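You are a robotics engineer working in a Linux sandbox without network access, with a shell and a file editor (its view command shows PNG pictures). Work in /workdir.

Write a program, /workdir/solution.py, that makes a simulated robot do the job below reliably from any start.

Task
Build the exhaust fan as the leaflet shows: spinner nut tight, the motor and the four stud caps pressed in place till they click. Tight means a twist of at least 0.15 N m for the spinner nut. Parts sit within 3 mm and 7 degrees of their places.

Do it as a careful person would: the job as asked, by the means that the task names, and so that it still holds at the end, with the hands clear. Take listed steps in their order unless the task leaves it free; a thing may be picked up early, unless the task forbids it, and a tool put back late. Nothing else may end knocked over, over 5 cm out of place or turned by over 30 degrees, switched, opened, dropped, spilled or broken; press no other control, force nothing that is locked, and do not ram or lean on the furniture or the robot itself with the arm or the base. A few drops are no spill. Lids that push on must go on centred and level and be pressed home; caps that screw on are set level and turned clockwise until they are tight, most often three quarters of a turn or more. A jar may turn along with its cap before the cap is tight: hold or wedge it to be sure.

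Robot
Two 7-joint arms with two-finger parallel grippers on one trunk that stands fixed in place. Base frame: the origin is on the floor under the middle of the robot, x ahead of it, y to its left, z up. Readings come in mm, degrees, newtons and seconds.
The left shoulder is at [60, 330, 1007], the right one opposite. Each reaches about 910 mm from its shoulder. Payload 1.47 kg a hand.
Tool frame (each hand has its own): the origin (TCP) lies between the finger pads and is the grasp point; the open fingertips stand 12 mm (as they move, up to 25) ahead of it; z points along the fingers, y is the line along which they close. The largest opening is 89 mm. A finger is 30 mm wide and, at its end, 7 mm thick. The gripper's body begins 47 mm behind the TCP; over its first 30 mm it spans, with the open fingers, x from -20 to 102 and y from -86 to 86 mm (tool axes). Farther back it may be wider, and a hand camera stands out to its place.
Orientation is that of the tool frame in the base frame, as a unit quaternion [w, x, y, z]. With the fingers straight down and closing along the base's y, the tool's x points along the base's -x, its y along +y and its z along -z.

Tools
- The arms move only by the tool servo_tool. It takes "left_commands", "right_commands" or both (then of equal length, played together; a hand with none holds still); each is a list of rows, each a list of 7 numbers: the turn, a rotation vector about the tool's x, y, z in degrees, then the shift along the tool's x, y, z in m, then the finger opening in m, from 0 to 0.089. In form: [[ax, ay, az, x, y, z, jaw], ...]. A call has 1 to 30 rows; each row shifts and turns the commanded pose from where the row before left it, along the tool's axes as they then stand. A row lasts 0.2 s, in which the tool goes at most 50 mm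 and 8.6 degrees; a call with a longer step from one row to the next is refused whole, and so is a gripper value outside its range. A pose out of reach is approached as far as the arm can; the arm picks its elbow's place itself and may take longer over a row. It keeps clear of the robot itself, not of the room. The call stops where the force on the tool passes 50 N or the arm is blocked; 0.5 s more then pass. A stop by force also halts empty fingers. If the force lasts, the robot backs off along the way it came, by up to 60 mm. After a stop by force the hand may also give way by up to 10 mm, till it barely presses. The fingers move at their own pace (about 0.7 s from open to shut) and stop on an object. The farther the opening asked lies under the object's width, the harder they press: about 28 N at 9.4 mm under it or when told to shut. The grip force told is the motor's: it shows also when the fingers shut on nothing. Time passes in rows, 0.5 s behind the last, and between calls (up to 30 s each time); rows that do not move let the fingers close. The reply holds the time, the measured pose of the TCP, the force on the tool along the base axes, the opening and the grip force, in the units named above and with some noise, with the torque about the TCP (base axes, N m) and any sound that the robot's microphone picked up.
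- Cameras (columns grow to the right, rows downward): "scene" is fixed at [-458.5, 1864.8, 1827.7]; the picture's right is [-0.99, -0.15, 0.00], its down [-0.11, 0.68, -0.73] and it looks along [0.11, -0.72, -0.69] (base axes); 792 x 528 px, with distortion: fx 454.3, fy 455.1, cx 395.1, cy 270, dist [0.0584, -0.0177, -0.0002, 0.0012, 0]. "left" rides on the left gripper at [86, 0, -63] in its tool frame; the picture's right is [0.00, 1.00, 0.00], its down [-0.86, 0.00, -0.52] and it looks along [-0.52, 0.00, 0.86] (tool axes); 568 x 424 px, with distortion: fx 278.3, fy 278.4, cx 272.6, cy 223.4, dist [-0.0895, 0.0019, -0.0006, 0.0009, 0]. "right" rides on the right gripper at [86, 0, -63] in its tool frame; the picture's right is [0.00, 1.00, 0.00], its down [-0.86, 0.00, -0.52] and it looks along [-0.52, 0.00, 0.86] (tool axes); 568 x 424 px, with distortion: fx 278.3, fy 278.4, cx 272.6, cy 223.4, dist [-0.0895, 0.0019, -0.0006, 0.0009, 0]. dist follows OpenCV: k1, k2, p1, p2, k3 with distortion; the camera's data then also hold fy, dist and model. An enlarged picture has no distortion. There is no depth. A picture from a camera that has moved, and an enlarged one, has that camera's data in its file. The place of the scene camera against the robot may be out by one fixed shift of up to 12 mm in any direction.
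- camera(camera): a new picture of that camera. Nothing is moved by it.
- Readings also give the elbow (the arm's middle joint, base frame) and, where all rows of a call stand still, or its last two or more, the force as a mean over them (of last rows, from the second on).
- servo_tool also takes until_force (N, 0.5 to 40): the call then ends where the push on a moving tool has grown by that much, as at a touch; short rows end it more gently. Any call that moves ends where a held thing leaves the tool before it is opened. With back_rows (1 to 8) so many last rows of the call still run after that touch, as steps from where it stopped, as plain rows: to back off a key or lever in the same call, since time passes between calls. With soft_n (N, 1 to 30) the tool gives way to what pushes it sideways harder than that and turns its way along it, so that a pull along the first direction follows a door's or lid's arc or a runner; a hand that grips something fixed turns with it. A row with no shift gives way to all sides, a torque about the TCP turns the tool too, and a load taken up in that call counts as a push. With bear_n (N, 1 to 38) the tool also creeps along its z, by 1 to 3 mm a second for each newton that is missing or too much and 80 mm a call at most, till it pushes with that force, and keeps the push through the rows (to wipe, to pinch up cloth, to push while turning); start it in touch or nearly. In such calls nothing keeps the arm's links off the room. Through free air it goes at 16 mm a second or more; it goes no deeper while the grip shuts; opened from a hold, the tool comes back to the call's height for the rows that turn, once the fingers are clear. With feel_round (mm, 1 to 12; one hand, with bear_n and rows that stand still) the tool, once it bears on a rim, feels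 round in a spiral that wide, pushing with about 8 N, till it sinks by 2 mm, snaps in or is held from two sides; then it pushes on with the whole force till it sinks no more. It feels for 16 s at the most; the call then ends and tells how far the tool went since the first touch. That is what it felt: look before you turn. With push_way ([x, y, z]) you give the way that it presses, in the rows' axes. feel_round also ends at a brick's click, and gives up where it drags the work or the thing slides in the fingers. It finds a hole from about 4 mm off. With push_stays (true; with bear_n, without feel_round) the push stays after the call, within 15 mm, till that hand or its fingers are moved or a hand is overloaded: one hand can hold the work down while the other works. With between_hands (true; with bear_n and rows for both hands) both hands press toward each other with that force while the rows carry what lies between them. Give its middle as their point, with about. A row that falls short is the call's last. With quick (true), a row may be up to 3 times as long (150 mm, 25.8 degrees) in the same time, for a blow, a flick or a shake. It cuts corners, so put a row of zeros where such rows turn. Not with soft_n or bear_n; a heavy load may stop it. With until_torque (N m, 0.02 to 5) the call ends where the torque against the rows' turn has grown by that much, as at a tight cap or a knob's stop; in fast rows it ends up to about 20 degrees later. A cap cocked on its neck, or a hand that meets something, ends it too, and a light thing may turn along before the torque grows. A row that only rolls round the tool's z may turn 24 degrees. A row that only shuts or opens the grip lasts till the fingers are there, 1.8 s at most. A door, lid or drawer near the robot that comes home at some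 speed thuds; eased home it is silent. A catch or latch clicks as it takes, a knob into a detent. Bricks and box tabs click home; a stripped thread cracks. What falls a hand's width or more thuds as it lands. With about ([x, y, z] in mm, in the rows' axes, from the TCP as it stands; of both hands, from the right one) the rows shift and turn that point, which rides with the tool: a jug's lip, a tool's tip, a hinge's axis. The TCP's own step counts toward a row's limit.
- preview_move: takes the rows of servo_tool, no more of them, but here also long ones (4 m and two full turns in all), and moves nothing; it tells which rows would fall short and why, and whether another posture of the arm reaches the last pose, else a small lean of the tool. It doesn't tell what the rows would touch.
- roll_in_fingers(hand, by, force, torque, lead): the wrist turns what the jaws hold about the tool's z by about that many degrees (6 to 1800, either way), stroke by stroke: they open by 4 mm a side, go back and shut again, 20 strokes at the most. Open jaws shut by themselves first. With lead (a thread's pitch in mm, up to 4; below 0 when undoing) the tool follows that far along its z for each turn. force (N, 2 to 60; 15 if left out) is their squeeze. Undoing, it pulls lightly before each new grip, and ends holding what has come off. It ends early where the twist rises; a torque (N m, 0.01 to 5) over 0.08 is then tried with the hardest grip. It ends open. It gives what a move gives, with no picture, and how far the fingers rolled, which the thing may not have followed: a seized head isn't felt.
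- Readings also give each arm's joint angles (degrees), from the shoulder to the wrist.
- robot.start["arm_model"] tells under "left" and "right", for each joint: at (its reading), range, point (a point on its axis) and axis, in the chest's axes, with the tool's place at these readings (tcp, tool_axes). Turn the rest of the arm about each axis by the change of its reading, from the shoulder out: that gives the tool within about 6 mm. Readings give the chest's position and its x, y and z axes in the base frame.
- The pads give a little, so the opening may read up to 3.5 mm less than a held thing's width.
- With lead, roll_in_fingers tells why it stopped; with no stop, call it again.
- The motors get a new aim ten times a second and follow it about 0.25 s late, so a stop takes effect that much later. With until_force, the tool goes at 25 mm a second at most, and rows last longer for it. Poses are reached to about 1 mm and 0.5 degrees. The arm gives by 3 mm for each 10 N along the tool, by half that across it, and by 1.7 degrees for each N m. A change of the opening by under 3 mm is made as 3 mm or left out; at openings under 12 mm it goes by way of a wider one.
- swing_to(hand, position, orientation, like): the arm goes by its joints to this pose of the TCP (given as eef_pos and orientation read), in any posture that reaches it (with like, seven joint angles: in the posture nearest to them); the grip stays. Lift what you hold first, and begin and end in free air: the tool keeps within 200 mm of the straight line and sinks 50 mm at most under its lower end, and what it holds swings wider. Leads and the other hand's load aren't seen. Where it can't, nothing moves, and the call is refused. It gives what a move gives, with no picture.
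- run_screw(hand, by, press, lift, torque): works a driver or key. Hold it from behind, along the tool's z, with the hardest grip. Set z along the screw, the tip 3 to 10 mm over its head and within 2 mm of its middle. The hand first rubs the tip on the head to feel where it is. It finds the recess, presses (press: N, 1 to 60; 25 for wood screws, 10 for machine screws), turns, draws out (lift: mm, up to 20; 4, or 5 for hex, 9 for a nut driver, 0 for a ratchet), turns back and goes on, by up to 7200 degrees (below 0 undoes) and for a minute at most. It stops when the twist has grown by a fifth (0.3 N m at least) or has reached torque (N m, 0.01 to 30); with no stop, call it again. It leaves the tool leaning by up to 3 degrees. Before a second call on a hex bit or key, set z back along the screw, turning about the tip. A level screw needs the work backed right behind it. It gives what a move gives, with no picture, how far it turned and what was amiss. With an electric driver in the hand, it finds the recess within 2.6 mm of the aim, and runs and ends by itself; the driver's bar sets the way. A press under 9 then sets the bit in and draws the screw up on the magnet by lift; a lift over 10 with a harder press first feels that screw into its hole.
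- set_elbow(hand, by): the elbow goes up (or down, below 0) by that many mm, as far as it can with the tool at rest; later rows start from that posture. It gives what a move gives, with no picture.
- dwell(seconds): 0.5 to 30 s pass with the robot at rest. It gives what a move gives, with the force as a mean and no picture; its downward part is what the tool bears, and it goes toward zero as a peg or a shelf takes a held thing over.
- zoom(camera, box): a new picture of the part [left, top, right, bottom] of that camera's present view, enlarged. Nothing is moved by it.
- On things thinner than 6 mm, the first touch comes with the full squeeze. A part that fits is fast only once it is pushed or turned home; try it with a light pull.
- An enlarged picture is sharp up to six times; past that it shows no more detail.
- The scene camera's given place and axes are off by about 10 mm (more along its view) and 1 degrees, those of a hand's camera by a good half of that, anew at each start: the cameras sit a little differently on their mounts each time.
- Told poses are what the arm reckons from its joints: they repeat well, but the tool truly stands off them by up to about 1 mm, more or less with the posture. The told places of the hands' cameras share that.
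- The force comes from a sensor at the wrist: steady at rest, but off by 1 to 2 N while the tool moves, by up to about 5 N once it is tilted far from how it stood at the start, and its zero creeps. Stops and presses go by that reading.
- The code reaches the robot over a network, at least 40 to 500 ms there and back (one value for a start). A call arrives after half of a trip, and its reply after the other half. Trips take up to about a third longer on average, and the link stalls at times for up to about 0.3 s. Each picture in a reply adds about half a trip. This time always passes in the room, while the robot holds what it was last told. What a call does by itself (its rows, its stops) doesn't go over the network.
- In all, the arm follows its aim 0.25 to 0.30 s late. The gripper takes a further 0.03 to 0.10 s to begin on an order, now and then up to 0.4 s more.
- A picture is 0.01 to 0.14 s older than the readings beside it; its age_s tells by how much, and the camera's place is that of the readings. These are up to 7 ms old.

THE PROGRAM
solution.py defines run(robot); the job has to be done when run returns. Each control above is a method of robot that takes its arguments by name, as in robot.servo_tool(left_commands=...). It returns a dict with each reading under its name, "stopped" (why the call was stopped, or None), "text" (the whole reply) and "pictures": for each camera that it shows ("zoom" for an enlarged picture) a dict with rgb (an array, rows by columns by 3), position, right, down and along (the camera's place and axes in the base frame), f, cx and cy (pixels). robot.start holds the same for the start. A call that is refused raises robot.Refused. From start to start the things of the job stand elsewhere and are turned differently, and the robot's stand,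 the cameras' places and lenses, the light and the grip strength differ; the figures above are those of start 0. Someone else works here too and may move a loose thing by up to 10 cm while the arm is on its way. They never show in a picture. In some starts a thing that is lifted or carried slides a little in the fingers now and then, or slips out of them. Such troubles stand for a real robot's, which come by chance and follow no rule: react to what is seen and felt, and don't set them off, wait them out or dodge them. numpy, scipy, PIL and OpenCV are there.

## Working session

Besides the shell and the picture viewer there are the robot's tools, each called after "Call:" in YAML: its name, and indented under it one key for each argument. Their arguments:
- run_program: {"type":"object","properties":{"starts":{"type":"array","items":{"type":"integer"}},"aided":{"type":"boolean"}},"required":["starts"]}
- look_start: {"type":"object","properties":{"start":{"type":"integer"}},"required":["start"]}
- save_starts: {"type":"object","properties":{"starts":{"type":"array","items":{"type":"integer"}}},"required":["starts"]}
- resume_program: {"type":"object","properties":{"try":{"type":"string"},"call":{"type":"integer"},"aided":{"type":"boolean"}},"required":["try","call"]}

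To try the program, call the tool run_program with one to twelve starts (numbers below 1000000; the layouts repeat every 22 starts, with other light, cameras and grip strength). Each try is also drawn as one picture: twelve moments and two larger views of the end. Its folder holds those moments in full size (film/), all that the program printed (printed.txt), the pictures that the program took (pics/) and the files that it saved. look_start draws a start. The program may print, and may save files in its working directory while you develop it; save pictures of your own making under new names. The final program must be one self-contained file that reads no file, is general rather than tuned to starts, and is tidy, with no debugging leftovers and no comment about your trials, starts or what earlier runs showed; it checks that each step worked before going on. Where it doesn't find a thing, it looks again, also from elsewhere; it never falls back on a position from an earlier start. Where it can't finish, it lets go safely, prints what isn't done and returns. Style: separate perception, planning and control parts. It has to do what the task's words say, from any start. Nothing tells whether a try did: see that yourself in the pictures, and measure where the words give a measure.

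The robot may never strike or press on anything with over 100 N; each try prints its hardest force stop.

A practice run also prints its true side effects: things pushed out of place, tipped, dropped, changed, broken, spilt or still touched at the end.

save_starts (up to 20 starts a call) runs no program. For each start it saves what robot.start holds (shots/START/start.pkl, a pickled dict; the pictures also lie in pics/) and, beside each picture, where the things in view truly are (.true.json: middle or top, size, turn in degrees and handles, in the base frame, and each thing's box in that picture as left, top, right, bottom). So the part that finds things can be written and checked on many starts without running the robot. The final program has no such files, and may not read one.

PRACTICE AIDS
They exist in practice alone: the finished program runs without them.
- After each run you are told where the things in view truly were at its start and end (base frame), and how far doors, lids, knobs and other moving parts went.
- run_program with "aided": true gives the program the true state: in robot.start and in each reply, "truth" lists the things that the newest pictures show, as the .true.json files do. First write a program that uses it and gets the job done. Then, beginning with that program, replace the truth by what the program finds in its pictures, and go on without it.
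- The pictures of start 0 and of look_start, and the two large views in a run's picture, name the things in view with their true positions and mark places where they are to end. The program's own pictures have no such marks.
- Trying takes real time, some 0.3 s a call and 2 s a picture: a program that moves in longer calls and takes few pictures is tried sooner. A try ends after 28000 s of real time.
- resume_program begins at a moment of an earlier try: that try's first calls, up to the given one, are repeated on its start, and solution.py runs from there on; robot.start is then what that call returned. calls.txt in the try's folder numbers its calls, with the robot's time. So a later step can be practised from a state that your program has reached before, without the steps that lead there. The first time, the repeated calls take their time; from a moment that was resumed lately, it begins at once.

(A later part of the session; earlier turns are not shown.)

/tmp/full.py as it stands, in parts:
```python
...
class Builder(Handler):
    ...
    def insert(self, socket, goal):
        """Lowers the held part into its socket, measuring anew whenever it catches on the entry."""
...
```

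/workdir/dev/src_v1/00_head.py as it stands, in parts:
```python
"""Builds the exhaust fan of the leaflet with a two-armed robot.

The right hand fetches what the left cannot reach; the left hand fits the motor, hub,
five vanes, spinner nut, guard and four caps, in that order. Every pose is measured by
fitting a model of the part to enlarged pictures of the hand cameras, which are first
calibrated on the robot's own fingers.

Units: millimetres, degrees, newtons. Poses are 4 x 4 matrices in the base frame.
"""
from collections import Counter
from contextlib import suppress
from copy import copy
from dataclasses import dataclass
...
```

```bash
cd /workdir; for r in 036_start3 036_start10; do echo == $r; grep -E "^(PICK|FLIP|RIGHT|SETBACK|SURVEYED)|heard|limit|blocked" runs/$r/log.txt | cut -c1-250; done
```

```text
== 036_start3
SURVEYED table 740.5 missing [] trays 2
PICK right spinner nut [ 728. -252.  744.] lean 0 cost 42.0 tilt 40 width 27 RIGHTING to lean 110 tilt 70
SURVEYED table 740.6 missing [] trays 2
FLIP state [('spinner nut', [518.0, 24.0, 760.0], 175)]
PICK right spinner nut [518.  24. 760.] lean 175 cost 36.2 tilt 37 width 48 RIGHTING to lean 65 tilt 75
SURVEYED table 740.7 missing [] trays 2
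RIGHT state [('spinner nut', [530.0, 72.0, 741.0], 0)]
PICK right hub [ 795. -255.  744.] lean 0 cost 55.6 tilt 15 width 34 RIGHTING to lean 81 tilt 80
SURVEYED table 740.6 missing [] trays 2
FLIP state [('hub', [567.0, -0.0, 740.0], 0)]
PICK left hub [567.  -0. 740.] lean 0 cost 54.1 tilt 0 width 47 RIGHTING to lean 80 tilt 80
SURVEYED table 740.5 missing [] trays 2
FLIP state [('hub', [551.0, -83.0, 746.0], 13)]
== 036_start10
SURVEYED table 740.2 missing [] trays 2
PICK right spinner nut [ 710. -259.  744.] lean 0 cost 42.0 tilt 40 width 27 RIGHTING to lean 110 tilt 70
SURVEYED table 740.4 missing [] trays 2
FLIP state [('spinner nut', [535.0, -22.0, 759.0], 179)]
PICK right spinner nut [535. -22. 759.] lean 179 cost 39.9 tilt 30 width 48 RIGHTING to lean 70 tilt 80
SURVEYED table 740.1 missing [] trays 2
RIGHT state [('spinner nut', [579.0, 83.0, 759.0], 175)]
PICK left spinner nut [579.  83. 759.] lean 175 cost 40.4 tilt 30 width 48 RIGHTING to lean 70 tilt 80
SURVEYED table 740.4 missing [] trays 2
RIGHT state [('spinner nut', [571.0, -0.0, 742.0], 4)]
PICK right hub [ 776. -278.  744.] lean 0 cost 55.6 tilt 15 width 34 RIGHTING to lean 80 tilt 80
SURVEYED table 740.3 missing [] trays 2
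FLIP state [('hub', [563.0, 70.0, 740.0], 0)]
PICK left hub [563.  70. 740.] lean 0 cost 53.9 tilt 0 width 47 RIGHTING to lean 80 tilt 80
 311  506.8 l servo 3  [518.2, -59.5, 830.5] h-41.0 t79.9 F [-0.2, -0.3, 0.0] M [0.0, 0.0, 0.04] g 57.2 heard: thud, thud
SURVEYED table 740.3 missing ['hub'] trays 2
FLIP state []
```

View /workdir/runs/036_start10/film.png

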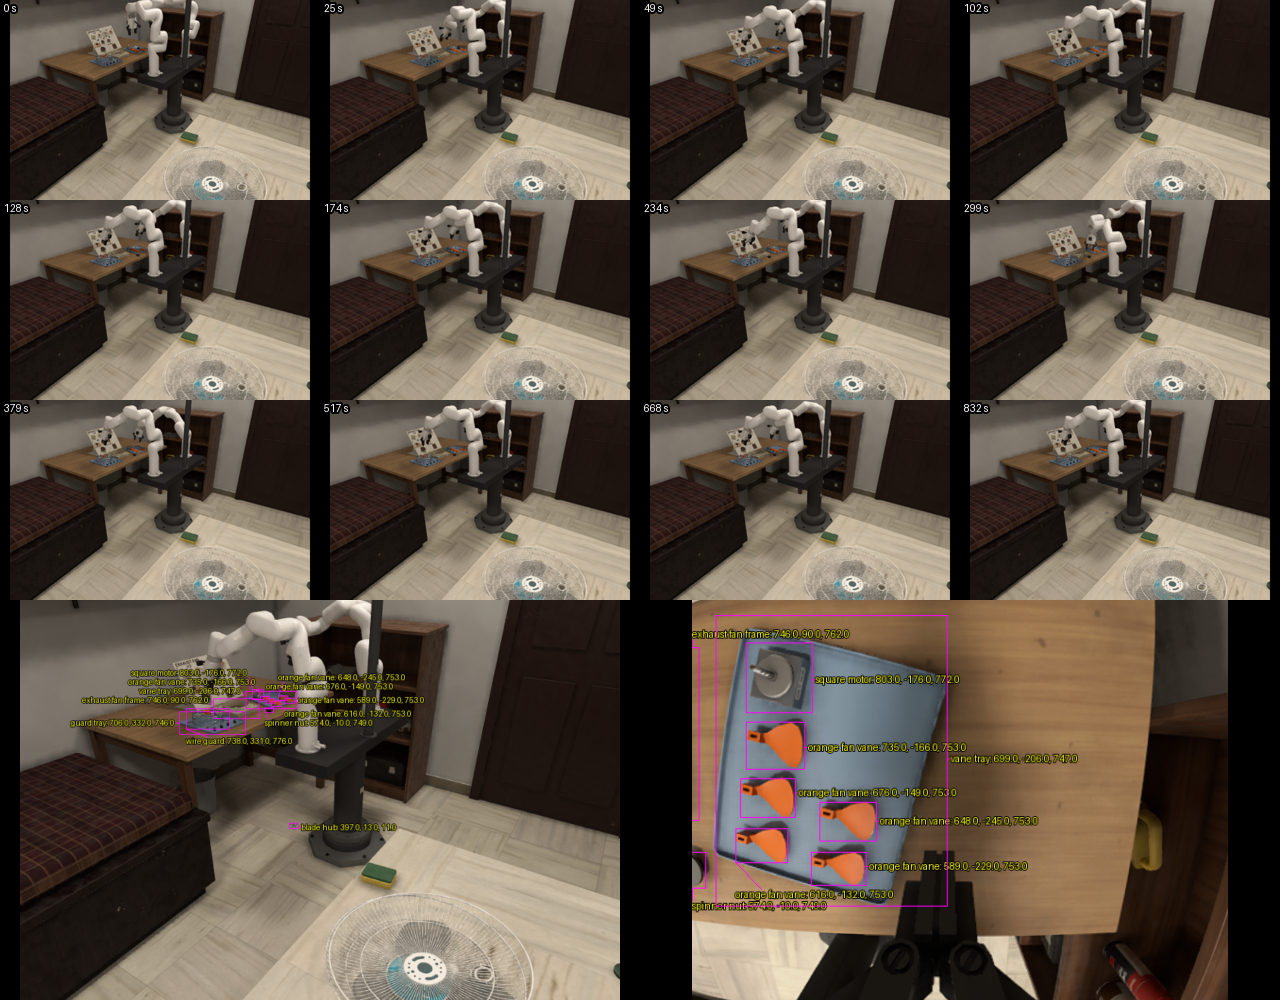

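```bash
cd /workdir; python - <<'EOF'
p='src/00_head.py'; s=open(p).read()
old=s[:s.index('Units:')]
new='''"""Builds the exhaust fan of the leaflet with a two-armed robot.

The right hand fetches what the left cannot reach; the left hand fits the motor, hub,
five vanes, spinner nut, guard and four caps, in that order. Every pose is measured by
fitting a model of the part to enlarged pictures of the hand cameras, which are first
calibrated on the robot's own fingers.

Each part is looked at in its place before the next one is taken. After a setback, such
as a part that was moved or has slipped out of the fingers, the table is surveyed anew,
a fallen part is stood up again, and the build goes on from there.

'''
open(p,'w').write(s.replace(old,new))
p='src/20_shapes.py'; s=open(p).read(); print(repr(s[-120:]))
EOF
head -3 src/25_parts.py | cat -A | head; cat > solution.py <<'EOF'
import sys; sys.path.insert(0,'/workdir/dev')
from hook import main as run
EOF
python dev/lint.py
```

```text
'half length, half width, height) triples."""\n    return Loft([oblong(x, y, z, corner) for x, y, z in profile], **ends)\n\n'
$
$
def finger_shape():$
undefined []
unused []
unused attrs set()
```

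Call:
run_program:
  starts: [44,45,46,47,48,49,50,51,52,53,54]

```text
start 44: the program ran to its end; ended at 1144 s after 583 calls; force stops 0; side effects: none; picture: runs/037_start44/film.png
truly, at the start (base frame, mm): exhaust fan frame middle [702.0, 104.0, 762.0], turned -87.0 degrees; blade hub middle [772.0, -217.0, 755.0], turned -99.0 degrees; orange fan vane middle [598.0, -91.0, 753.0], turned -99.0 degrees; orange fan vane middle [582.0, -190.0, 753.0], turned -99.0 degrees; orange fan vane middle [659.0, -101.0, 753.0], turned -99.0 degrees; orange fan vane middle [643.0, -200.0, 753.0], turned -99.0 degrees; orange fan vane middle [720.0, -111.0, 753.0], turned -99.0 degrees; wire guard middle [723.0, 374.0, 776.0], turned -90.0 degrees; square motor middle [789.0, -112.0, 772.0], turned -99.0 degrees; spinner nut middle [705.0, -206.0, 753.0], turned -99.0 degrees; stud cap middle [591.0, 449.0, 751.0], turned -90.0 degrees; stud cap middle [591.0, 399.0, 751.0], turned -90.0 degrees; stud cap middle [591.0, 349.0, 751.0], turned -90.0 degrees; stud cap middle [591.0, 299.0, 751.0], turned -90.0 degrees; vane tray middle [689.0, -155.0, 747.0], turned -99.0 degrees; guard tray middle [691.0, 374.0, 746.0], turned -90.0 degrees
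truly, at the end (base frame, mm): exhaust fan frame middle [701.0, 105.0, 762.0], turned -87.0 degrees; blade hub middle [701.0, 105.0, 780.0], turned -89.0 degrees; orange fan vane middle [702.0, 62.0, 782.0], turned -89.0 degrees; orange fan vane middle [743.0, 92.0, 782.0], turned -17.0 degrees; orange fan vane middle [726.0, 140.0, 782.0], turned 55.0 degrees; orange fan vane middle [676.0, 139.0, 782.0], turned 127.0 degrees; orange fan vane middle [661.0, 91.0, 782.0], turned -161.0 degrees; wire guard middle [701.0, 105.0, 798.0], turned -87.0 degrees; square motor middle [701.0, 105.0, 772.0], turned -87.0 degrees; spinner nut middle [701.0, 105.0, 800.0], turned -84.0 degrees; stud cap middle [628.0, 25.0, 776.0], turned -63.0 degrees; stud cap middle [621.0, 178.0, 776.0], turned -134.0 degrees; stud cap middle [782.0, 32.0, 776.0], turned -131.0 degrees; stud cap middle [774.0, 186.0, 776.0], turned -58.0 degrees; guard tray middle [691.0, 374.0, 746.0], turned -90.0 degrees; vane tray middle [688.0, -156.0, 747.0], turned -99.0 degrees
The fan is built.

start 45: the program ran to its end; ended at 913 s after 597 calls; force stops 0; side effects: none; picture: runs/037_start45/film.png
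truly, at the start (base frame, mm): exhaust fan frame middle [717.0, 116.0, 762.0], turned -101.0 degrees; blade hub middle [799.0, -199.0, 755.0], turned -91.0 degrees; orange fan vane middle [608.0, -101.0, 753.0], turned -91.0 degrees; orange fan vane middle [607.0, -201.0, 753.0], turned -91.0 degrees; orange fan vane middle [670.0, -102.0, 753.0], turned -91.0 degrees; orange fan vane middle [669.0, -202.0, 753.0], turned -91.0 degrees; orange fan vane middle [732.0, -102.0, 753.0], turned -91.0 degrees; wire guard middle [722.0, 375.0, 776.0], turned -90.0 degrees; square motor middle [800.0, -93.0, 772.0], turned -91.0 degrees; spinner nut middle [731.0, -199.0, 753.0], turned -91.0 degrees; stud cap middle [590.0, 450.0, 751.0], turned -90.0 degrees; stud cap middle [590.0, 400.0, 751.0], turned -90.0 degrees; stud cap middle [590.0, 350.0, 751.0], turned -90.0 degrees; stud cap middle [590.0, 300.0, 751.0], turned -90.0 degrees; vane tray middle [707.0, -150.0, 747.0], turned -91.0 degrees; guard tray middle [690.0, 375.0, 746.0], turned -90.0 degrees
truly, at the end (base frame, mm): exhaust fan frame middle [717.0, 116.0, 762.0], turned -101.0 degrees; blade hub middle [717.0, 116.0, 780.0], turned -102.0 degrees; orange fan vane middle [708.0, 74.0, 782.0], turned -102.0 degrees; orange fan vane middle [749.0, 145.0, 782.0], turned 42.0 degrees; orange fan vane middle [754.0, 95.0, 782.0], turned -30.0 degrees; orange fan vane middle [674.0, 112.0, 782.0], turned -174.0 degrees; orange fan vane middle [700.0, 156.0, 782.0], turned 114.0 degrees; wire guard middle [717.0, 116.0, 798.0], turned -101.0 degrees; square motor middle [717.0, 116.0, 772.0], turned -101.0 degrees; spinner nut middle [717.0, 116.0, 800.0], turned -93.0 degrees; stud cap middle [627.0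, 55.0, 776.0], turned -82.0 degrees; stud cap middle [656.0, 206.0, 776.0], turned -141.0 degrees; stud cap middle [778.0, 26.0, 776.0], turned -132.0 degrees; stud cap middle [807.0, 177.0, 776.0], turned -53.0 degrees; guard tray middle [690.0, 375.0, 746.0], turned -90.0 degrees; vane tray middle [705.0, -151.0, 747.0], turned -90.0 degrees
Looking again: the guard is not seen where it should be.
The fan is built.

start 46: the program ran to its end; ended at 982 s after 592 calls; force stops 0; side effects: none; picture: runs/037_start46/film.png
truly, at the start (base frame, mm): exhaust fan frame middle [740.0, 67.0, 762.0], turned -82.0 degrees; blade hub middle [777.0, -252.0, 755.0], turned -93.0 degrees; orange fan vane middle [591.0, -145.0, 753.0], turned -93.0 degrees; orange fan vane middle [585.0, -245.0, 753.0], turned -93.0 degrees; orange fan vane middle [653.0, -148.0, 753.0], turned -93.0 degrees; orange fan vane middle [647.0, -248.0, 753.0], turned -93.0 degrees; orange fan vane middle [715.0, -152.0, 753.0], turned -93.0 degrees; wire guard middle [736.0, 326.0, 776.0], turned -88.0 degrees; square motor middle [783.0, -146.0, 772.0], turned -93.0 degrees; spinner nut middle [709.0, -248.0, 753.0], turned -93.0 degrees; stud cap middle [602.0, 397.0, 751.0], turned -88.0 degrees; stud cap middle [603.0, 347.0, 751.0], turned -88.0 degrees; stud cap middle [605.0, 297.0, 751.0], turned -88.0 degrees; stud cap middle [606.0, 247.0, 751.0], turned -88.0 degrees; vane tray middle [688.0, -199.0, 747.0], turned -93.0 degrees
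truly, at the end (base frame, mm): exhaust fan frame middle [702.0, 79.0, 762.0], turned -81.0 degrees; blade hub middle [702.0, 79.0, 780.0], turned -82.0 degrees; orange fan vane middle [708.0, 37.0, 782.0], turned -82.0 degrees; orange fan vane middle [722.0, 117.0, 782.0], turned 62.0 degrees; orange fan vane middle [744.0, 72.0, 782.0], turned -10.0 degrees; orange fan vane middle [663.0, 61.0, 782.0], turned -154.0 degrees; orange fan vane middle [672.0, 110.0, 782.0], turned 134.0 degrees; wire guard middle [702.0, 79.0, 798.0], turned -81.0 degrees; square motor middle [702.0, 79.0, 772.0], turned -81.0 degrees; spinner nut middle [702.0, 79.0, 800.0], turned -81.0 degrees; stud cap middle [614.0, 143.0, 776.0], turned -128.0 degrees; stud cap middle [790.0, 15.0, 776.0], turned -124.0 degrees; stud cap middle [766.0, 167.0, 776.0], turned -58.0 degrees; stud cap middle [637.0, -9.0, 776.0], turned -53.0 degrees; guard tray middle [704.0, 325.0, 746.0], turned -88.0 degrees; vane tray middle [687.0, -199.0, 747.0], turned -93.0 degrees
The fan is built.

start 47: the program ran to its end; ended at 950 s after 602 calls; force stops 0; side effects: none; picture: runs/037_start47/film.png
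truly, at the start (base frame, mm): exhaust fan frame middle [704.0, 83.0, 762.0], turned -88.0 degrees; blade hub middle [796.0, -255.0, 755.0], turned -93.0 degrees; orange fan vane middle [609.0, -148.0, 753.0], turned -93.0 degrees; orange fan vane middle [604.0, -248.0, 753.0], turned -93.0 degrees; orange fan vane middle [671.0, -151.0, 753.0], turned -93.0 degrees; orange fan vane middle [666.0, -251.0, 753.0], turned -93.0 degrees; orange fan vane middle [733.0, -155.0, 753.0], turned -93.0 degrees; wire guard middle [722.0, 325.0, 776.0], turned -90.0 degrees; square motor middle [801.0, -149.0, 772.0], turned -93.0 degrees; spinner nut middle [728.0, -251.0, 753.0], turned -93.0 degrees; stud cap middle [590.0, 400.0, 751.0], turned -90.0 degrees; stud cap middle [590.0, 350.0, 751.0], turned -90.0 degrees; stud cap middle [590.0, 300.0, 751.0], turned -90.0 degrees; stud cap middle [590.0, 250.0, 751.0], turned -90.0 degrees; vane tray middle [707.0, -202.0, 747.0], turned -93.0 degrees
truly, at the end (base frame, mm): exhaust fan frame middle [704.0, 84.0, 762.0], turned -88.0 degrees; blade hub middle [705.0, 83.0, 780.0], turned -90.0 degrees; orange fan vane middle [705.0, 40.0, 782.0], turned -90.0 degrees; orange fan vane middle [730.0, 118.0, 782.0], turned 54.0 degrees; orange fan vane middle [746.0, 70.0, 782.0], turned -18.0 degrees; orange fan vane middle [664.0, 70.0, 782.0], turned -162.0 degrees; orange fan vane middle [679.0, 118.0, 782.0], turned 126.0 degrees; wire guard middle [704.0, 84.0, 798.0], turned -88.0 degrees; square motor middle [704.0, 84.0, 772.0], turned -88.0 degrees; spinner nut middle [704.0, 84.0, 800.0], turned -51.0 degrees; stud cap middle [625.0, 158.0, 776.0], turned -121.0 degrees; stud cap middle [784.0, 10.0, 776.0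], turned -141.0 degrees; stud cap middle [779.0, 163.0, 776.0], turned -62.0 degrees; stud cap middle [630.0, 4.0, 776.0], turned -38.0 degrees; guard tray middle [690.0, 325.0, 746.0], turned -90.0 degrees; vane tray middle [704.0, -202.0, 747.0], turned -93.0 degrees
The fan is built.

start 48: the program ran to its end; ended at 858 s after 555 calls; force stops 0; side effects: none; picture: runs/037_start48/film.png
truly, at the start (base frame, mm): exhaust fan frame middle [722.0, 183.0, 762.0], turned -90.0 degrees; blade hub middle [793.0, -141.0, 755.0], turned -83.0 degrees; orange fan vane middle [591.0, -67.0, 753.0], turned -83.0 degrees; orange fan vane middle [603.0, -166.0, 753.0], turned -83.0 degrees; orange fan vane middle [653.0, -60.0, 753.0], turned -83.0 degrees; orange fan vane middle [664.0, -159.0, 753.0], turned -83.0 degrees; orange fan vane middle [715.0, -53.0, 753.0], turned -83.0 degrees; wire guard middle [747.0, 428.0, 776.0], turned -88.0 degrees; square motor middle [781.0, -36.0, 772.0], turned -83.0 degrees; spinner nut middle [725.0, -149.0, 753.0], turned -83.0 degrees; stud cap middle [612.0, 497.0, 751.0], turned -88.0 degrees; stud cap middle [614.0, 447.0, 751.0], turned -88.0 degrees; stud cap middle [616.0, 397.0, 751.0], turned -88.0 degrees; stud cap middle [618.0, 347.0, 751.0], turned -88.0 degrees; guard tray middle [715.0, 426.0, 746.0], turned -88.0 degrees; vane tray middle [696.0, -104.0, 747.0], turned -83.0 degrees
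truly, at the end (base frame, mm): exhaust fan frame middle [722.0, 183.0, 762.0], turned -90.0 degrees; blade hub middle [722.0, 183.0, 780.0], turned -92.0 degrees; orange fan vane middle [721.0, 140.0, 782.0], turned -92.0 degrees; orange fan vane middle [748.0, 217.0, 782.0], turned 52.0 degrees; orange fan vane middle [762.0, 168.0, 782.0], turned -20.0 degrees; orange fan vane middle [681.0, 171.0, 782.0], turned -164.0 degrees; orange fan vane middle [698.0, 218.0, 782.0], turned 124.0 degrees; wire guard middle [722.0, 183.0, 798.0], turned -90.0 degrees; square motor middle [722.0, 183.0, 772.0], turned -90.0 degrees; spinner nut middle [722.0, 183.0, 800.0], turned -85.0 degrees; stud cap middle [645.0, 105.0, 776.0], turned -76.0 degrees; stud cap middle [644.0, 259.0, 776.0], turned -118.0 degrees; stud cap middle [798.0, 260.0, 776.0], turned -69.0 degrees; stud cap middle [799.0, 106.0, 776.0], turned -142.0 degrees; guard tray middle [715.0, 426.0, 746.0], turned -88.0 degrees; vane tray middle [695.0, -104.0, 747.0], turned -83.0 degrees
The fan is built.

start 49: the program ran to its end; ended at 1071 s after 664 calls; force stops 0; side effects: none; picture: runs/037_start49/film.png
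truly, at the start (base frame, mm): exhaust fan frame middle [713.0, 62.0, 762.0], turned -94.0 degrees; blade hub middle [790.0, -261.0, 755.0], turned -96.0 degrees; orange fan vane middle [611.0, -144.0, 753.0], turned -96.0 degrees; orange fan vane middle [600.0, -243.0, 753.0], turned -96.0 degrees; orange fan vane middle [672.0, -151.0, 753.0], turned -96.0 degrees; orange fan vane middle [661.0, -250.0, 753.0], turned -96.0 degrees; orange fan vane middle [734.0, -157.0, 753.0], turned -96.0 degrees; wire guard middle [729.0, 328.0, 776.0], turned -99.0 degrees; square motor middle [802.0, -155.0, 772.0], turned -96.0 degrees; spinner nut middle [723.0, -253.0, 753.0], turned -96.0 degrees; stud cap middle [611.0, 423.0, 751.0], turned -99.0 degrees; stud cap middle [603.0, 374.0, 751.0], turned -99.0 degrees; stud cap middle [595.0, 325.0, 751.0], turned -99.0 degrees; stud cap middle [587.0, 275.0, 751.0], turned -99.0 degrees
truly, at the end (base frame, mm): exhaust fan frame middle [686.0, 70.0, 762.0], turned -95.0 degrees; blade hub middle [686.0, 70.0, 780.0], turned -96.0 degrees; orange fan vane middle [682.0, 27.0, 782.0], turned -96.0 degrees; orange fan vane middle [715.0, 102.0, 782.0], turned 48.0 degrees; orange fan vane middle [726.0, 52.0, 782.0], turned -24.0 degrees; orange fan vane middle [644.0, 61.0, 782.0], turned -168.0 degrees; orange fan vane middle [665.0, 107.0, 782.0], turned 121.0 degrees; wire guard middle [687.0, 70.0, 798.0], turned -95.0 degrees; square motor middle [686.0, 70.0, 772.0], turned -95.0 degrees; spinner nut middle [686.0, 70.0, 800.0], turned -59.0 degrees; stud cap middle [603.0, 0.0, 776.0], turned -79.0 degrees; stud cap middle [617.0, 153.0, 776.0], turned -146.0 degrees; stud cap middle [770.0, 140.0, 776.0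], turned -77.0 degrees; stud cap middle [756.0, -14.0, 776.0], turned -129.0 degrees; guard tray middle [698.0, 333.0, 746.0], turned -99.0 degrees; vane tray middle [704.0, -204.0, 747.0], turned -96.0 degrees
Looking again: the left hand did not get there: stopped in row 7 (left hand): the held thing left the tool; the commanded pose is now the measured one.
The fan is built.

start 50: the program ran to its end; ended at 911 s after 560 calls; force stops 0; side effects: none; picture: runs/037_start50/film.png
truly, at the start (base frame, mm): exhaust fan frame middle [745.0, 182.0, 762.0], turned -94.0 degrees; blade hub middle [791.0, -157.0, 755.0], turned -94.0 degrees; orange fan vane middle [607.0, -47.0, 753.0], turned -94.0 degrees; orange fan vane middle [600.0, -147.0, 753.0], turned -94.0 degrees; orange fan vane middle [669.0, -52.0, 753.0], turned -94.0 degrees; orange fan vane middle [662.0, -151.0, 753.0], turned -94.0 degrees; orange fan vane middle [731.0, -56.0, 753.0], turned -94.0 degrees; wire guard middle [729.0, 428.0, 776.0], turned -92.0 degrees; square motor middle [799.0, -52.0, 772.0], turned -94.0 degrees; spinner nut middle [724.0, -152.0, 753.0], turned -94.0 degrees; stud cap middle [600.0, 507.0, 751.0], turned -92.0 degrees; stud cap middle [598.0, 457.0, 751.0], turned -92.0 degrees; stud cap middle [597.0, 407.0, 751.0], turned -92.0 degrees; stud cap middle [595.0, 357.0, 751.0], turned -92.0 degrees
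truly, at the end (base frame, mm): exhaust fan frame middle [722.0, 187.0, 762.0], turned -95.0 degrees; blade hub middle [722.0, 187.0, 780.0], turned -96.0 degrees; orange fan vane middle [718.0, 144.0, 782.0], turned -96.0 degrees; orange fan vane middle [762.0, 170.0, 782.0], turned -24.0 degrees; orange fan vane middle [751.0, 219.0, 782.0], turned 48.0 degrees; orange fan vane middle [701.0, 224.0, 782.0], turned 120.0 degrees; orange fan vane middle [680.0, 178.0, 782.0], turned -168.0 degrees; wire guard middle [723.0, 186.0, 798.0], turned -95.0 degrees; square motor middle [722.0, 187.0, 772.0], turned -94.0 degrees; spinner nut middle [722.0, 187.0, 800.0], turned -70.0 degrees; stud cap middle [639.0, 116.0, 776.0], turned -80.0 degrees; stud cap middle [651.0, 270.0, 776.0], turned -149.0 degrees; stud cap middle [805.0, 258.0, 776.0], turned -78.0 degrees; stud cap middle [793.0, 104.0, 776.0], turned -144.0 degrees; guard tray middle [697.0, 429.0, 746.0], turned -92.0 degrees; vane tray middle [702.0, -103.0, 747.0], turned -94.0 degrees
The fan is built.

start 51: the program ran to its end; ended at 1033 s after 656 calls; force stops 0; side effects: none; picture: runs/037_start51/film.png
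truly, at the start (base frame, mm): exhaust fan frame middle [719.0, 60.0, 762.0], turned -89.0 degrees; blade hub middle [804.0, -251.0, 755.0], turned -95.0 degrees; orange fan vane middle [621.0, -138.0, 753.0], turned -95.0 degrees; orange fan vane middle [613.0, -238.0, 753.0], turned -95.0 degrees; orange fan vane middle [683.0, -144.0, 753.0], turned -95.0 degrees; orange fan vane middle [674.0, -243.0, 753.0], turned -95.0 degrees; orange fan vane middle [745.0, -149.0, 753.0], turned -95.0 degrees; wire guard middle [736.0, 343.0, 776.0], turned -83.0 degrees; square motor middle [813.0, -145.0, 772.0], turned -95.0 degrees; spinner nut middle [736.0, -245.0, 753.0], turned -95.0 degrees; stud cap middle [596.0, 402.0, 751.0], turned -83.0 degrees; stud cap middle [602.0, 353.0, 751.0], turned -83.0 degrees; stud cap middle [608.0, 303.0, 751.0], turned -83.0 degrees; stud cap middle [614.0, 253.0, 751.0], turned -83.0 degrees; vane tray middle [716.0, -195.0, 747.0], turned -95.0 degrees; guard tray middle [704.0, 339.0, 746.0], turned -83.0 degrees
truly, at the end (base frame, mm): exhaust fan frame middle [689.0, 73.0, 762.0], turned -89.0 degrees; blade hub middle [689.0, 73.0, 780.0], turned -92.0 degrees; orange fan vane middle [687.0, 30.0, 782.0], turned -91.0 degrees; orange fan vane middle [715.0, 107.0, 782.0], turned 52.0 degrees; orange fan vane middle [729.0, 58.0, 782.0], turned -19.0 degrees; orange fan vane middle [647.0, 61.0, 782.0], turned -164.0 degrees; orange fan vane middle [664.0, 108.0, 782.0], turned 125.0 degrees; wire guard middle [689.0, 72.0, 798.0], turned -89.0 degrees; square motor middle [689.0, 73.0, 772.0], turned -89.0 degrees; spinner nut middle [689.0, 73.0, 800.0], turned -50.0 degrees; stud cap middle [767.0, -3.0, 776.0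], turned -129.0 degrees; stud cap middle [764.0, 151.0, 776.0], turned -36.0 degrees; stud cap middle [610.0, 149.0, 776.0], turned -110.0 degrees; stud cap middle [613.0, -5.0, 776.0], turned -42.0 degrees; guard tray middle [704.0, 339.0, 746.0], turned -83.0 degrees; vane tray middle [716.0, -195.0, 747.0], turned -95.0 degrees
The fan is built.

start 52: the program ran to its end; ended at 1179 s after 607 calls; force stops 0; side effects: none; picture: runs/037_start52/film.png
truly, at the start (base frame, mm): exhaust fan frame middle [710.0, 152.0, 762.0], turned -87.0 degrees; blade hub middle [808.0, -148.0, 755.0], turned -93.0 degrees; orange fan vane middle [621.0, -41.0, 753.0], turned -93.0 degrees; orange fan vane middle [616.0, -141.0, 753.0], turned -93.0 degrees; orange fan vane middle [683.0, -45.0, 753.0], turned -93.0 degrees; orange fan vane middle [678.0, -145.0, 753.0], turned -93.0 degrees; orange fan vane middle [745.0, -48.0, 753.0], turned -93.0 degrees; wire guard middle [746.0, 437.0, 776.0], turned -85.0 degrees; square motor middle [813.0, -42.0, 772.0], turned -93.0 degrees; spinner nut middle [740.0, -145.0, 753.0], turned -93.0 degrees; stud cap middle [608.0, 499.0, 751.0], turned -85.0 degrees; stud cap middle [613.0, 449.0, 751.0], turned -85.0 degrees; stud cap middle [617.0, 399.0, 751.0], turned -85.0 degrees; stud cap middle [622.0, 349.0, 751.0], turned -85.0 degrees; vane tray middle [718.0, -95.0, 747.0], turned -93.0 degrees
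truly, at the end (base frame, mm): exhaust fan frame middle [709.0, 154.0, 762.0], turned -87.0 degrees; blade hub middle [709.0, 154.0, 780.0], turned -87.0 degrees; orange fan vane middle [711.0, 111.0, 782.0], turned -87.0 degrees; orange fan vane middle [751.0, 143.0, 782.0], turned -15.0 degrees; orange fan vane middle [733.0, 190.0, 782.0], turned 57.0 degrees; orange fan vane middle [682.0, 188.0, 782.0], turned 129.0 degrees; orange fan vane middle [669.0, 139.0, 782.0], turned -159.0 degrees; wire guard middle [709.0, 153.0, 798.0], turned -87.0 degrees; square motor middle [709.0, 154.0, 772.0], turned -87.0 degrees; spinner nut middle [709.0, 154.0, 800.0], turned -68.0 degrees; stud cap middle [637.0, 73.0, 776.0], turned -68.0 degrees; stud cap middle [628.0, 227.0, 776.0], turned -104.0 degrees; stud cap middle [791.0, 82.0, 776.0], turned -139.0 degrees; stud cap middle [782.0, 236.0, 776.0], turned -44.0 degrees; guard tray middle [715.0, 434.0, 746.0], turned -85.0 degrees; vane tray middle [717.0, -95.0, 747.0], turned -93.0 degrees
The fan is built.

start 53: the program ran to its end; ended at 911 s after 593 calls; force stops 0; side effects: none; picture: runs/037_start53/film.png
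truly, at the start (base frame, mm): exhaust fan frame middle [730.0, 132.0, 762.0], turned -88.0 degrees; blade hub middle [782.0, -193.0, 755.0], turned -90.0 degrees; orange fan vane middle [590.0, -96.0, 753.0], turned -90.0 degrees; orange fan vane middle [590.0, -196.0, 753.0], turned -90.0 degrees; orange fan vane middle [652.0, -96.0, 753.0], turned -90.0 degrees; orange fan vane middle [652.0, -196.0, 753.0], turned -90.0 degrees; orange fan vane middle [714.0, -96.0, 753.0], turned -90.0 degrees; wire guard middle [742.0, 381.0, 776.0], turned -86.0 degrees; square motor middle [782.0, -87.0, 772.0], turned -90.0 degrees; spinner nut middle [714.0, -193.0, 753.0], turned -90.0 degrees; stud cap middle [605.0, 446.0, 751.0], turned -86.0 degrees; stud cap middle [609.0, 396.0, 751.0], turned -86.0 degrees; stud cap middle [612.0, 346.0, 751.0], turned -86.0 degrees; stud cap middle [616.0, 296.0, 751.0], turned -86.0 degrees; vane tray middle [690.0, -145.0, 747.0], turned -90.0 degrees; guard tray middle [710.0, 378.0, 746.0], turned -86.0 degrees
truly, at the end (base frame, mm): exhaust fan frame middle [711.0, 136.0, 762.0], turned -88.0 degrees; blade hub middle [711.0, 135.0, 780.0], turned -87.0 degrees; orange fan vane middle [713.0, 92.0, 782.0], turned -87.0 degrees; orange fan vane middle [734.0, 171.0, 782.0], turned 57.0 degrees; orange fan vane middle [752.0, 124.0, 782.0], turned -15.0 degrees; orange fan vane middle [671.0, 120.0, 782.0], turned -159.0 degrees; orange fan vane middle [684.0, 169.0, 782.0], turned 129.0 degrees; wire guard middle [711.0, 136.0, 798.0], turned -88.0 degrees; square motor middle [711.0, 136.0, 772.0], turned -88.0 degrees; spinner nut middle [711.0, 136.0, 800.0], turned -63.0 degrees; stud cap middle [632.0, 211.0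, 776.0], turned -134.0 degrees; stud cap middle [790.0, 61.0, 776.0], turned -130.0 degrees; stud cap middle [786.0, 215.0, 776.0], turned -32.0 degrees; stud cap middle [636.0, 57.0, 776.0], turned -45.0 degrees; guard tray middle [710.0, 378.0, 746.0], turned -86.0 degrees; vane tray middle [690.0, -145.0, 747.0], turned -90.0 degrees
The fan is built.

start 54: the program ran to its end; ended at 941 s after 623 calls; force stops 0; side effects: none; picture: runs/037_start54/film.png
truly, at the start (base frame, mm): exhaust fan frame middle [746.0, 90.0, 762.0], turned -91.0 degrees; blade hub middle [774.0, -278.0, 755.0], turned -106.0 degrees; orange fan vane middle [616.0, -132.0, 753.0], turned -106.0 degrees; orange fan vane middle [589.0, -229.0, 753.0], turned -106.0 degrees; orange fan vane middle [676.0, -149.0, 753.0], turned -106.0 degrees; orange fan vane middle [648.0, -245.0, 753.0], turned -106.0 degrees; orange fan vane middle [735.0, -166.0, 753.0], turned -106.0 degrees; wire guard middle [738.0, 331.0, 776.0], turned -93.0 degrees; square motor middle [803.0, -176.0, 772.0], turned -106.0 degrees; spinner nut middle [709.0, -259.0, 753.0], turned -106.0 degrees; stud cap middle [609.0, 412.0, 751.0], turned -93.0 degrees; stud cap middle [607.0, 362.0, 751.0], turned -93.0 degrees; stud cap middle [605.0, 312.0, 751.0], turned -93.0 degrees; stud cap middle [602.0, 262.0, 751.0], turned -93.0 degrees; vane tray middle [699.0, -206.0, 747.0], turned -106.0 degrees; guard tray middle [706.0, 332.0, 746.0], turned -93.0 degrees
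truly, at the end (base frame, mm): exhaust fan frame middle [707.0, 99.0, 762.0], turned -92.0 degrees; blade hub middle [707.0, 99.0, 780.0], turned -96.0 degrees; orange fan vane middle [703.0, 56.0, 782.0], turned -96.0 degrees; orange fan vane middle [747.0, 82.0, 782.0], turned -24.0 degrees; orange fan vane middle [736.0, 131.0, 782.0], turned 49.0 degrees; orange fan vane middle [686.0, 136.0, 782.0], turned 120.0 degrees; orange fan vane middle [665.0, 90.0, 782.0], turned -167.0 degrees; wire guard middle [707.0, 99.0, 798.0], turned -92.0 degrees; square motor middle [707.0, 99.0, 772.0], turned -92.0 degrees; spinner nut middle [707.0, 99.0, 800.0], turned -71.0 degrees; stud cap middle [627.0, 25.0, 776.0], turned -79.0 degrees; stud cap middle [633.0, 179.0, 776.0], turned -146.0 degrees; stud cap middle [781.0, 19.0, 776.0], turned -121.0 degrees; stud cap middle [787.0, 173.0, 776.0], turned -88.0 degrees; guard tray middle [706.0, 332.0, 746.0], turned -93.0 degrees; vane tray middle [699.0, -207.0, 747.0], turned -106.0 degrees
The fan is built.
```

```bash
cd /workdir; python dev/st.py 037 | cut -c1-420
```

```text
037_start44 
  | survey@17 
  | motor@53 R L ok 1.4 [snap 25] 0.4 | hub@103 R L ok -0.9 
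  | vane1@144 L ok 0.1 | vane2@168 R L(21) ok 0.2 | vane3@208 R L(21) ok 4.6 -0.3 | vane4@259 R L(21) ok 5.8 -0.1 | vane5@310 R L(21) ok 0.4 
  | nut@354 R L MISS ok 5.8 0.0 | guard@418 L ok 0.2 | cap1@440 L ok 1.5 [snap 25] 0.5 | cap2@475 L ok 1.6 [snap 25] 0.5 | cap3@511 L ok 1.1 [snap 25] 0.3 | cap4@546 L ok 1.5 [snap 25] 0.1
   low:  0
037_start45 
  | survey@17 
  | motor@52 R L ok 1.4 [snap 25] 0.3 | hub@102 R L ok -0.4 
  | vane1@144 L ok 0.4 | vane2@168 R L(21) ok 0.2 | vane3@208 R L(21) ok -0.4 | vane4@249 R L(21) ok 0.1 | vane5@293 R L(21) ok 0.3 
  | nut@334 0.4 R L ok 6.3 0.4 | guard@400 L <<403 the guard is not seen where it should be>> 
  | survey@407 | guard@432 L ok 0.6 | cap1@456 L ok 1.3 [snap 25] 0.4 | cap2@491 L ok 2.0 [snap 25] 0.7 | cap3@526 L ok 1.4 [snap 25] 0.3 | cap4@561 L ok 1.4 [snap 25] 0.3
   low: closely.guard@403:0.48 1
037_start46 
  | survey@17 
  | motor@52 R L ok 1.0 [snap 25] -0.3 | hub@117 R L MISS ok -0.7 
  | vane1@168 L ok 0.2 | vane2@193 R L(21) ok 0.3 | vane3@234 R L(21) ok 0.2 | vane4@275 R L(21) ok 4.9 0.3 | vane5@329 R L(21) ok 0.4 
  | nut@372 R L ok 6.2 0.3 | guard@425 L ok -0.2 | cap1@447 L ok 1.3 [snap 25] 0.2 | cap2@484 L ok 1.2 [snap 25] -0.1 | cap3@520 L ok 1.7 [snap 25] 0.0 | cap4@555 L ok 1.3 [snap 25] -0.2
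   low:  0
037_start47 
  | survey@17 
  | motor@53 R L ok 1.2 [snap 25] 0.3 | hub@103 R L MISS ok -0.7 
  | vane1@152 L ok 4.3 0.2 | vane2@188 R L(21) ok 0.2 | vane3@228 R L(21) ok 0.0 | vane4@268 R L(21) ok 3.2 0.1 | vane5@322 R L(21) ok 0.4 
  | nut@363 0.1 0.2 R L ok 6.0 0.2 | guard@437 L ok -0.1 | cap1@459 L ok 0.8 [snap 25] -0.3 | cap2@494 L ok 1.4 [snap 25] 0.3 | cap3@529 L ok 1.2 [snap 25] 0.1 | cap4@565 L ok 1.1 [snap 25] 0.0
   low:  0
037_start48 
  | survey@18 
  | motor@56 R L ok 1.2 [snap 25] 0.2 | hub@106 R L ok -0.4 
  | vane1@147 L ok 4.8 0.4 | vane2@183 L ok 0.1 | vane3@207 L ok -0.0 | vane4@231 R L(21) ok 0.1 | vane5@275 R L(21) ok 0.3 
  | nut@316 0.3 R L MISS ok 6.2 0.4 | guard@388 L ok -0.1 | cap1@410 L ok 1.8 [snap 25] 0.6 | cap2@445 L ok 1.4 [snap 25] -0.1 | cap3@480 L ok 1.9 [snap 25] 0.2 | cap4@516 L ok 1.4 [snap 25] 0.3
   low: held.hub@117:0.49 held.guard@397:0.6 held.cap@456:0.52 3
037_start49 
  | survey@18 
  | motor@52 R L !!LEFT@90  
  | survey@93 
  | motor@133 L MISS ok 1.0 [snap 25] 0.0 | hub@179 R L ok -0.6 
  | vane1@221 L ok 0.4 | vane2@245 R L(21) ok 0.5 | vane3@286 R L(21) ok 5.3 0.1 | vane4@339 R L(21) ok 0.1 | vane5@381 R L(21) ok 0.5 
  | nut@423 0.4 R L ok 6.3 0.5 | guard@487 L MISS ok -0.4 | cap1@519 L ok 0.6 [snap 25] -0.7 | cap2@554 L ok 1.0 [snap 25] -0.3 | cap3@590 L ok 1.1 [snap 25] 0.0 | cap4@626 L ok 1.0 [snap 25] -0.3
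   low: held.guard@496:0.55 held.cap@530:0.58 2
037_start50 
  | survey@17 
  | motor@54 R L ok 1.4 [snap 25] 0.6 | hub@121 R L MISS ok -0.6 
  | vane1@169 L ok 5.0 0.4 | vane2@204 L ok 0.3 | vane3@228 L ok 0.1 | vane4@252 R L(21) ok 0.3 | vane5@295 R L(21) ok 0.4 
  | nut@338 R L ok 6.2 0.5 | guard@395 L ok -0.1 | cap1@417 L ok 0.1 [snap 25] -0.7 | cap2@452 L ok 0.7 [snap 25] -0.3 | cap3@488 L ok 1.1 [snap 25] -0.1 | cap4@523 L ok 0.9 [snap 25] -0.1
   low:  0
037_start51 
  | survey@17 
  | motor@76 R L MISS ok 1.0 [snap 25] -0.4 | hub@153 R L ok -0.7 
  | vane1@196 R L(21) ok 2.6 0.1 | vane2@247 R L(21) MISS ok 0.2 | vane3@298 R L(21) ok 3.9 0.4 | vane4@349 R L(21) ok 0.1 | vane5@391 R L(21) ok 0.5 
  | nut@434 R L ok 6.0 0.1 | guard@491 L ok -0.4 | cap1@513 L ok 1.0 [snap 25] -0.1 | cap2@548 L ok 1.2 [snap 25] -0.2 | cap3@583 L ok 0.8 [snap 25] 0.0 | cap4@619 L ok 0.9 [snap 25] -0.3
   low: held.cap@524:0.51 1
037_start52 
  | survey@17 
  | motor@57 R L ok 1.4 [snap 25] 0.2 | hub@106 R L ok -0.9 
  | vane1@149 L MISS ok 4.5 0.1 | vane2@195 L ok 1.5 -0.4 | vane3@231 R L(21) ok -0.2 | vane4@273 R L(21) ok -0.1 | vane5@317 R L(21) ok 4.4 0.4 
  | nut@373 R L ok 5.7 1.5 0.0 | guard@441 L ok 0.5 | cap1@464 L ok 2.0 [snap 25] 0.7 | cap2@501 L ok 2.2 [snap 25] 1.2 | cap3@536 L ok 2.0 [snap 25] 0.8 | cap4@571 L ok 1.7 [snap 25] 0.5
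   low: fit_seat.nut@411:0.57 held.cap@547:0.58 2
037_start53 
  | survey@17 
  | motor@55 R L ok 1.4 [snap 25] 0.5 | hub@122 R L ok -0.7 
  | vane1@163 L ok 0.3 | vane2@187 L ok 3.2 0.0 | vane3@222 R L(21) ok 0.0 | vane4@264 R L(21) ok 4.2 0.1 | vane5@318 R L(21) ok 0.3 
  | nut@358 0.1 R L ok 6.1 0.3 | guard@425 L ok -0.6 | cap1@447 L ok 2.0 [snap 25] 0.4 | cap2@484 L ok 1.3 [snap 25] 0.4 | cap3@520 L ok 2.0 [snap 25] 0.3 | cap4@556 L ok 1.7 [snap 25] 0.6
   low:  0
037_start54 
  | survey@17 
  | motor@53 R L ok 1.0 [snap 25] -0.2 | hub@120 R L ok -0.8 
  | vane1@160 R L(21) ok 0.4 | vane2@201 R L(21) ok 0.4 | vane3@242 R L(21) ok 0.3 | vane4@283 R L(21) MISS ok 0.3 | vane5@337 R L(21) ok 0.5 
  | nut@381 0.5 0.5 R L ok 6.3 0.4 | guard@457 L ok -0.7 | cap1@479 L ok 0.9 [snap 25] -0.6 | cap2@515 L ok 0.9 [snap 25] -0.2 | cap3@550 L ok 1.1 [snap 25] -0.1 | cap4@586 L ok 0.7 [snap 25] -0.3
   low: held.vane@310:0.6 held.vane@323:0.61 2
```

```bash
cd /workdir; for r in runs/037*; do echo == $r; grep -E " roll_" $r/log.txt | sed -e "s/{[^}]*}//" | cut -c1-330; done
```

```text
== runs/037_start44
 410  752.4 l roll_ 0  [701.6, 104.5, 824.9] h249.8 t0.7 F [-0.7, -0.3, 0.1] M [0.05, -0.12, 0.01] g 41.0 fingers rolled: 720.0 | strokes: 5
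 411  803.4 l roll_ 0  [702.0, 106.6, 823.0] h249.2 t0.5 F [-1.0, -0.2, -0.2] M [0.04, -0.15, 0.0] g 41.0 fingers rolled: 720.0 | strokes: 5
 412  860.6 l roll_ 0  [701.7, 105.2, 821.8] h20.7 t0.4 F [-1.2, -0.3, -0.1] M [0.05, -0.18, 0.02] g 41.0 fingers rolled: 645.0 | strokes: 6 | stopped: the twist at the wrist rose to the torque asked for
== runs/037_start45
 392  564.9 l roll_ 0  [716.8, 116.1, 823.9] h251.4 t0.6 F [-0.3, -0.8, -0.4] M [0.13, -0.01, 0.01] g 41.3 fingers rolled: 720.0 | strokes: 5
 393  615.2 l roll_ 0  [716.6, 116.1, 821.9] h250.9 t0.5 F [-0.6, -0.4, -0.3] M [0.07, -0.06, -0.01] g 41.3 fingers rolled: 720.0 | strokes: 5
 394  672.5 l roll_ 0  [717.5, 116.4, 821.2] h12.0 t0.6 F [0.0, -0.6, 0.2] M [0.09, 0.01, -0.02] g 41.3 fingers rolled: 645.0 | strokes: 6 | stopped: the twist at the wrist rose to the torque asked for
== runs/037_start46
 417  644.6 l roll_ 0  [701.9, 78.3, 824.4] h248.4 t0.4 F [-0.3, -0.6, 0.9] M [0.1, -0.04, 0.01] g 41.5 fingers rolled: 720.0 | strokes: 5
 418  693.8 l roll_ 0  [702.1, 79.2, 823.2] h248.0 t0.2 F [-0.1, 0.1, 0.8] M [0.0, -0.02, 0.01] g 41.2 fingers rolled: 720.0 | strokes: 5
 419  748.9 l roll_ 0  [701.8, 79.4, 821.3] h-36.0 t0.5 F [-0.1, -0.2, 0.7] M [0.04, -0.01, 0.01] g 41.2 fingers rolled: 623.0 | strokes: 6 | stopped: the twist at the wrist rose to the torque asked for
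== runs/037_start47
 429  626.4 l roll_ 0  [704.4, 83.7, 826.0] h248.8 t1.1 F [0.4, 0.0, 0.0] M [-0.01, 0.06, 0.01] g 42.2 fingers rolled: 720.0 | strokes: 5
 430  676.8 l roll_ 0  [704.2, 83.9, 822.9] h248.6 t0.6 F [0.7, -0.2, -0.2] M [0.02, 0.09, 0.01] g 42.2 fingers rolled: 720.0 | strokes: 5
 431  733.2 l roll_ 0  [704.7, 83.9, 821.2] h-34.1 t0.8 F [0.7, 0.2, 0.0] M [-0.04, 0.1, 0.0] g 42.6 fingers rolled: 623.0 | strokes: 6 | stopped: the twist at the wrist rose to the torque asked for
== runs/037_start48
 380  533.7 l roll_ 0  [722.3, 183.3, 825.1] h257.2 t0.5 F [0.0, 0.0, 0.1] M [0.0, -0.01, 0.01] g 42.1 fingers rolled: 720.0 | strokes: 5
 381  585.0 l roll_ 0  [722.2, 183.3, 823.4] h257.2 t1.0 F [-0.3, 0.1, 0.1] M [-0.01, -0.04, 0.02] g 41.8 fingers rolled: 720.0 | strokes: 5
 382  642.1 l roll_ 0  [722.0, 183.5, 822.7] h-40.0 t0.6 F [-0.3, -0.1, 0.2] M [0.01, -0.05, 0.02] g 41.0 fingers rolled: 644.0 | strokes: 6 | stopped: the twist at the wrist rose to the torque asked for
== runs/037_start49
 479  726.3 l roll_ 0  [686.5, 70.9, 824.9] h247.3 t0.3 F [0.2, -0.6, 0.1] M [0.08, 0.05, 0.02] g 41.3 fingers rolled: 720.0 | strokes: 5
 480  776.5 l roll_ 0  [686.5, 70.3, 824.3] h247.2 t0.3 F [0.4, -0.3, 0.1] M [0.04, 0.07, 0.02] g 41.3 fingers rolled: 720.0 | strokes: 5
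 481  832.2 l roll_ 0  [686.8, 70.0, 822.9] h-43.5 t0.9 F [-0.1, -0.5, 0.1] M [0.06, -0.01, 0.02] g 41.3 fingers rolled: 645.0 | strokes: 6 | stopped: the twist at the wrist rose to the torque asked for
== runs/037_start50
 387  581.7 l roll_ 0  [721.8, 185.8, 823.9] h257.2 t0.5 F [-0.5, 0.0, 0.5] M [0.02, -0.08, 0.0] g 41.7 fingers rolled: 720.0 | strokes: 5
 388  632.4 l roll_ 0  [721.9, 186.0, 822.1] h257.1 t0.5 F [-0.7, 0.1, 0.4] M [0.01, -0.11, 0.0] g 41.1 fingers rolled: 720.0 | strokes: 5
 389  689.2 l roll_ 0  [721.9, 185.9, 820.4] h-24.6 t0.3 F [-1.1, 0.1, 0.6] M [0.01, -0.17, 0.0] g 41.1 fingers rolled: 622.0 | strokes: 6 | stopped: the twist at the wrist rose to the torque asked for
== runs/037_start51
 483  722.3 l roll_ 0  [689.5, 73.1, 825.0] h247.2 t0.7 F [-0.7, 0.0, -0.2] M [-0.01, -0.13, -0.02] g 41.9 fingers rolled: 720.0 | strokes: 5
 484  771.2 l roll_ 0  [688.6, 71.9, 823.0] h246.9 t1.0 F [-0.8, -0.4, -0.2] M [0.05, -0.14, -0.02] g 41.9 fingers rolled: 720.0 | strokes: 5
 485  825.8 l roll_ 0  [688.7, 72.1, 821.9] h-28.6 t1.4 F [-0.7, -0.2, 0.1] M [0.04, -0.12, -0.02] g 41.5 fingers rolled: 623.0 | strokes: 6 | stopped: the twist at the wrist rose to the torque asked for
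== runs/037_start52
 420  761.3 l roll_ 0  [708.8, 152.7, 827.7] h254.9 t1.1 F [0.1, 0.4, -0.2] M [-0.06, 0.02, -0.01] g 41.2 fingers rolled: 720.0 | strokes: 5
 421  816.8 l roll_ 0  [708.3, 153.6, 829.5] h255.1 t1.3 F [-0.1, 0.1, -0.2] M [-0.01, -0.03, 0.0] g 40.8 fingers rolled: 720.0 | strokes: 5
 422  835.1 l roll_ 0  [708.9, 154.5, 832.6] h14.7 t0.9 F [-0.4, 0.1, 0.4] M [-0.02, -0.01, 0.0] g 0.0 fingers rolled: 60.0 | strokes: 1 | stopped: the grip shut on nothing
 435  900.3 l roll_ 0  [708.4, 154.0, 823.0] h8.0 t1.0 F [0.3, -0.1, -0.1] M [0.04, 0.03, 0.01] g 41.2 fingers rolled: 466.0 | strokes: 5 | stopped: the twist at the wrist rose to the torque asked for
== runs/037_start53
 417  599.4 l roll_ 0  [711.2, 135.8, 824.3] h252.8 t0.5 F [-0.3, -0.2, 0.3] M [0.04, -0.03, 0.0] g 41.2 fingers rolled: 720.0 | strokes: 5
 418  648.1 l roll_ 0  [711.4, 135.8, 822.5] h252.9 t1.2 F [-0.3, -0.4, 0.0] M [0.05, -0.03, 0.0] g 41.2 fingers rolled: 720.0 | strokes: 5
 419  704.0 l roll_ 0  [711.4, 135.2, 821.5] h-18.5 t1.0 F [0.1, -0.2, 0.1] M [0.03, 0.04, -0.01] g 41.2 fingers rolled: 623.0 | strokes: 6 | stopped: the twist at the wrist rose to the torque asked for
== runs/037_start54
 449  628.1 l roll_ 0  [707.4, 99.0, 824.7] h249.8 t0.9 F [-0.4, -0.3, 0.5] M [0.05, -0.07, 0.0] g 41.3 fingers rolled: 720.0 | strokes: 5
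 450  678.6 l roll_ 0  [707.8, 99.2, 823.2] h249.5 t1.8 F [-0.7, -0.6, 0.4] M [0.1, -0.11, 0.0] g 41.3 fingers rolled: 720.0 | strokes: 5
 451  734.4 l roll_ 0  [706.9, 99.5, 821.0] h-25.6 t1.5 F [-0.4, -0.5, 0.6] M [0.08, -0.06, 0.0] g 41.3 fingers rolled: 623.0 | strokes: 6 | stopped: the twist at the wrist rose to the torque asked for
```

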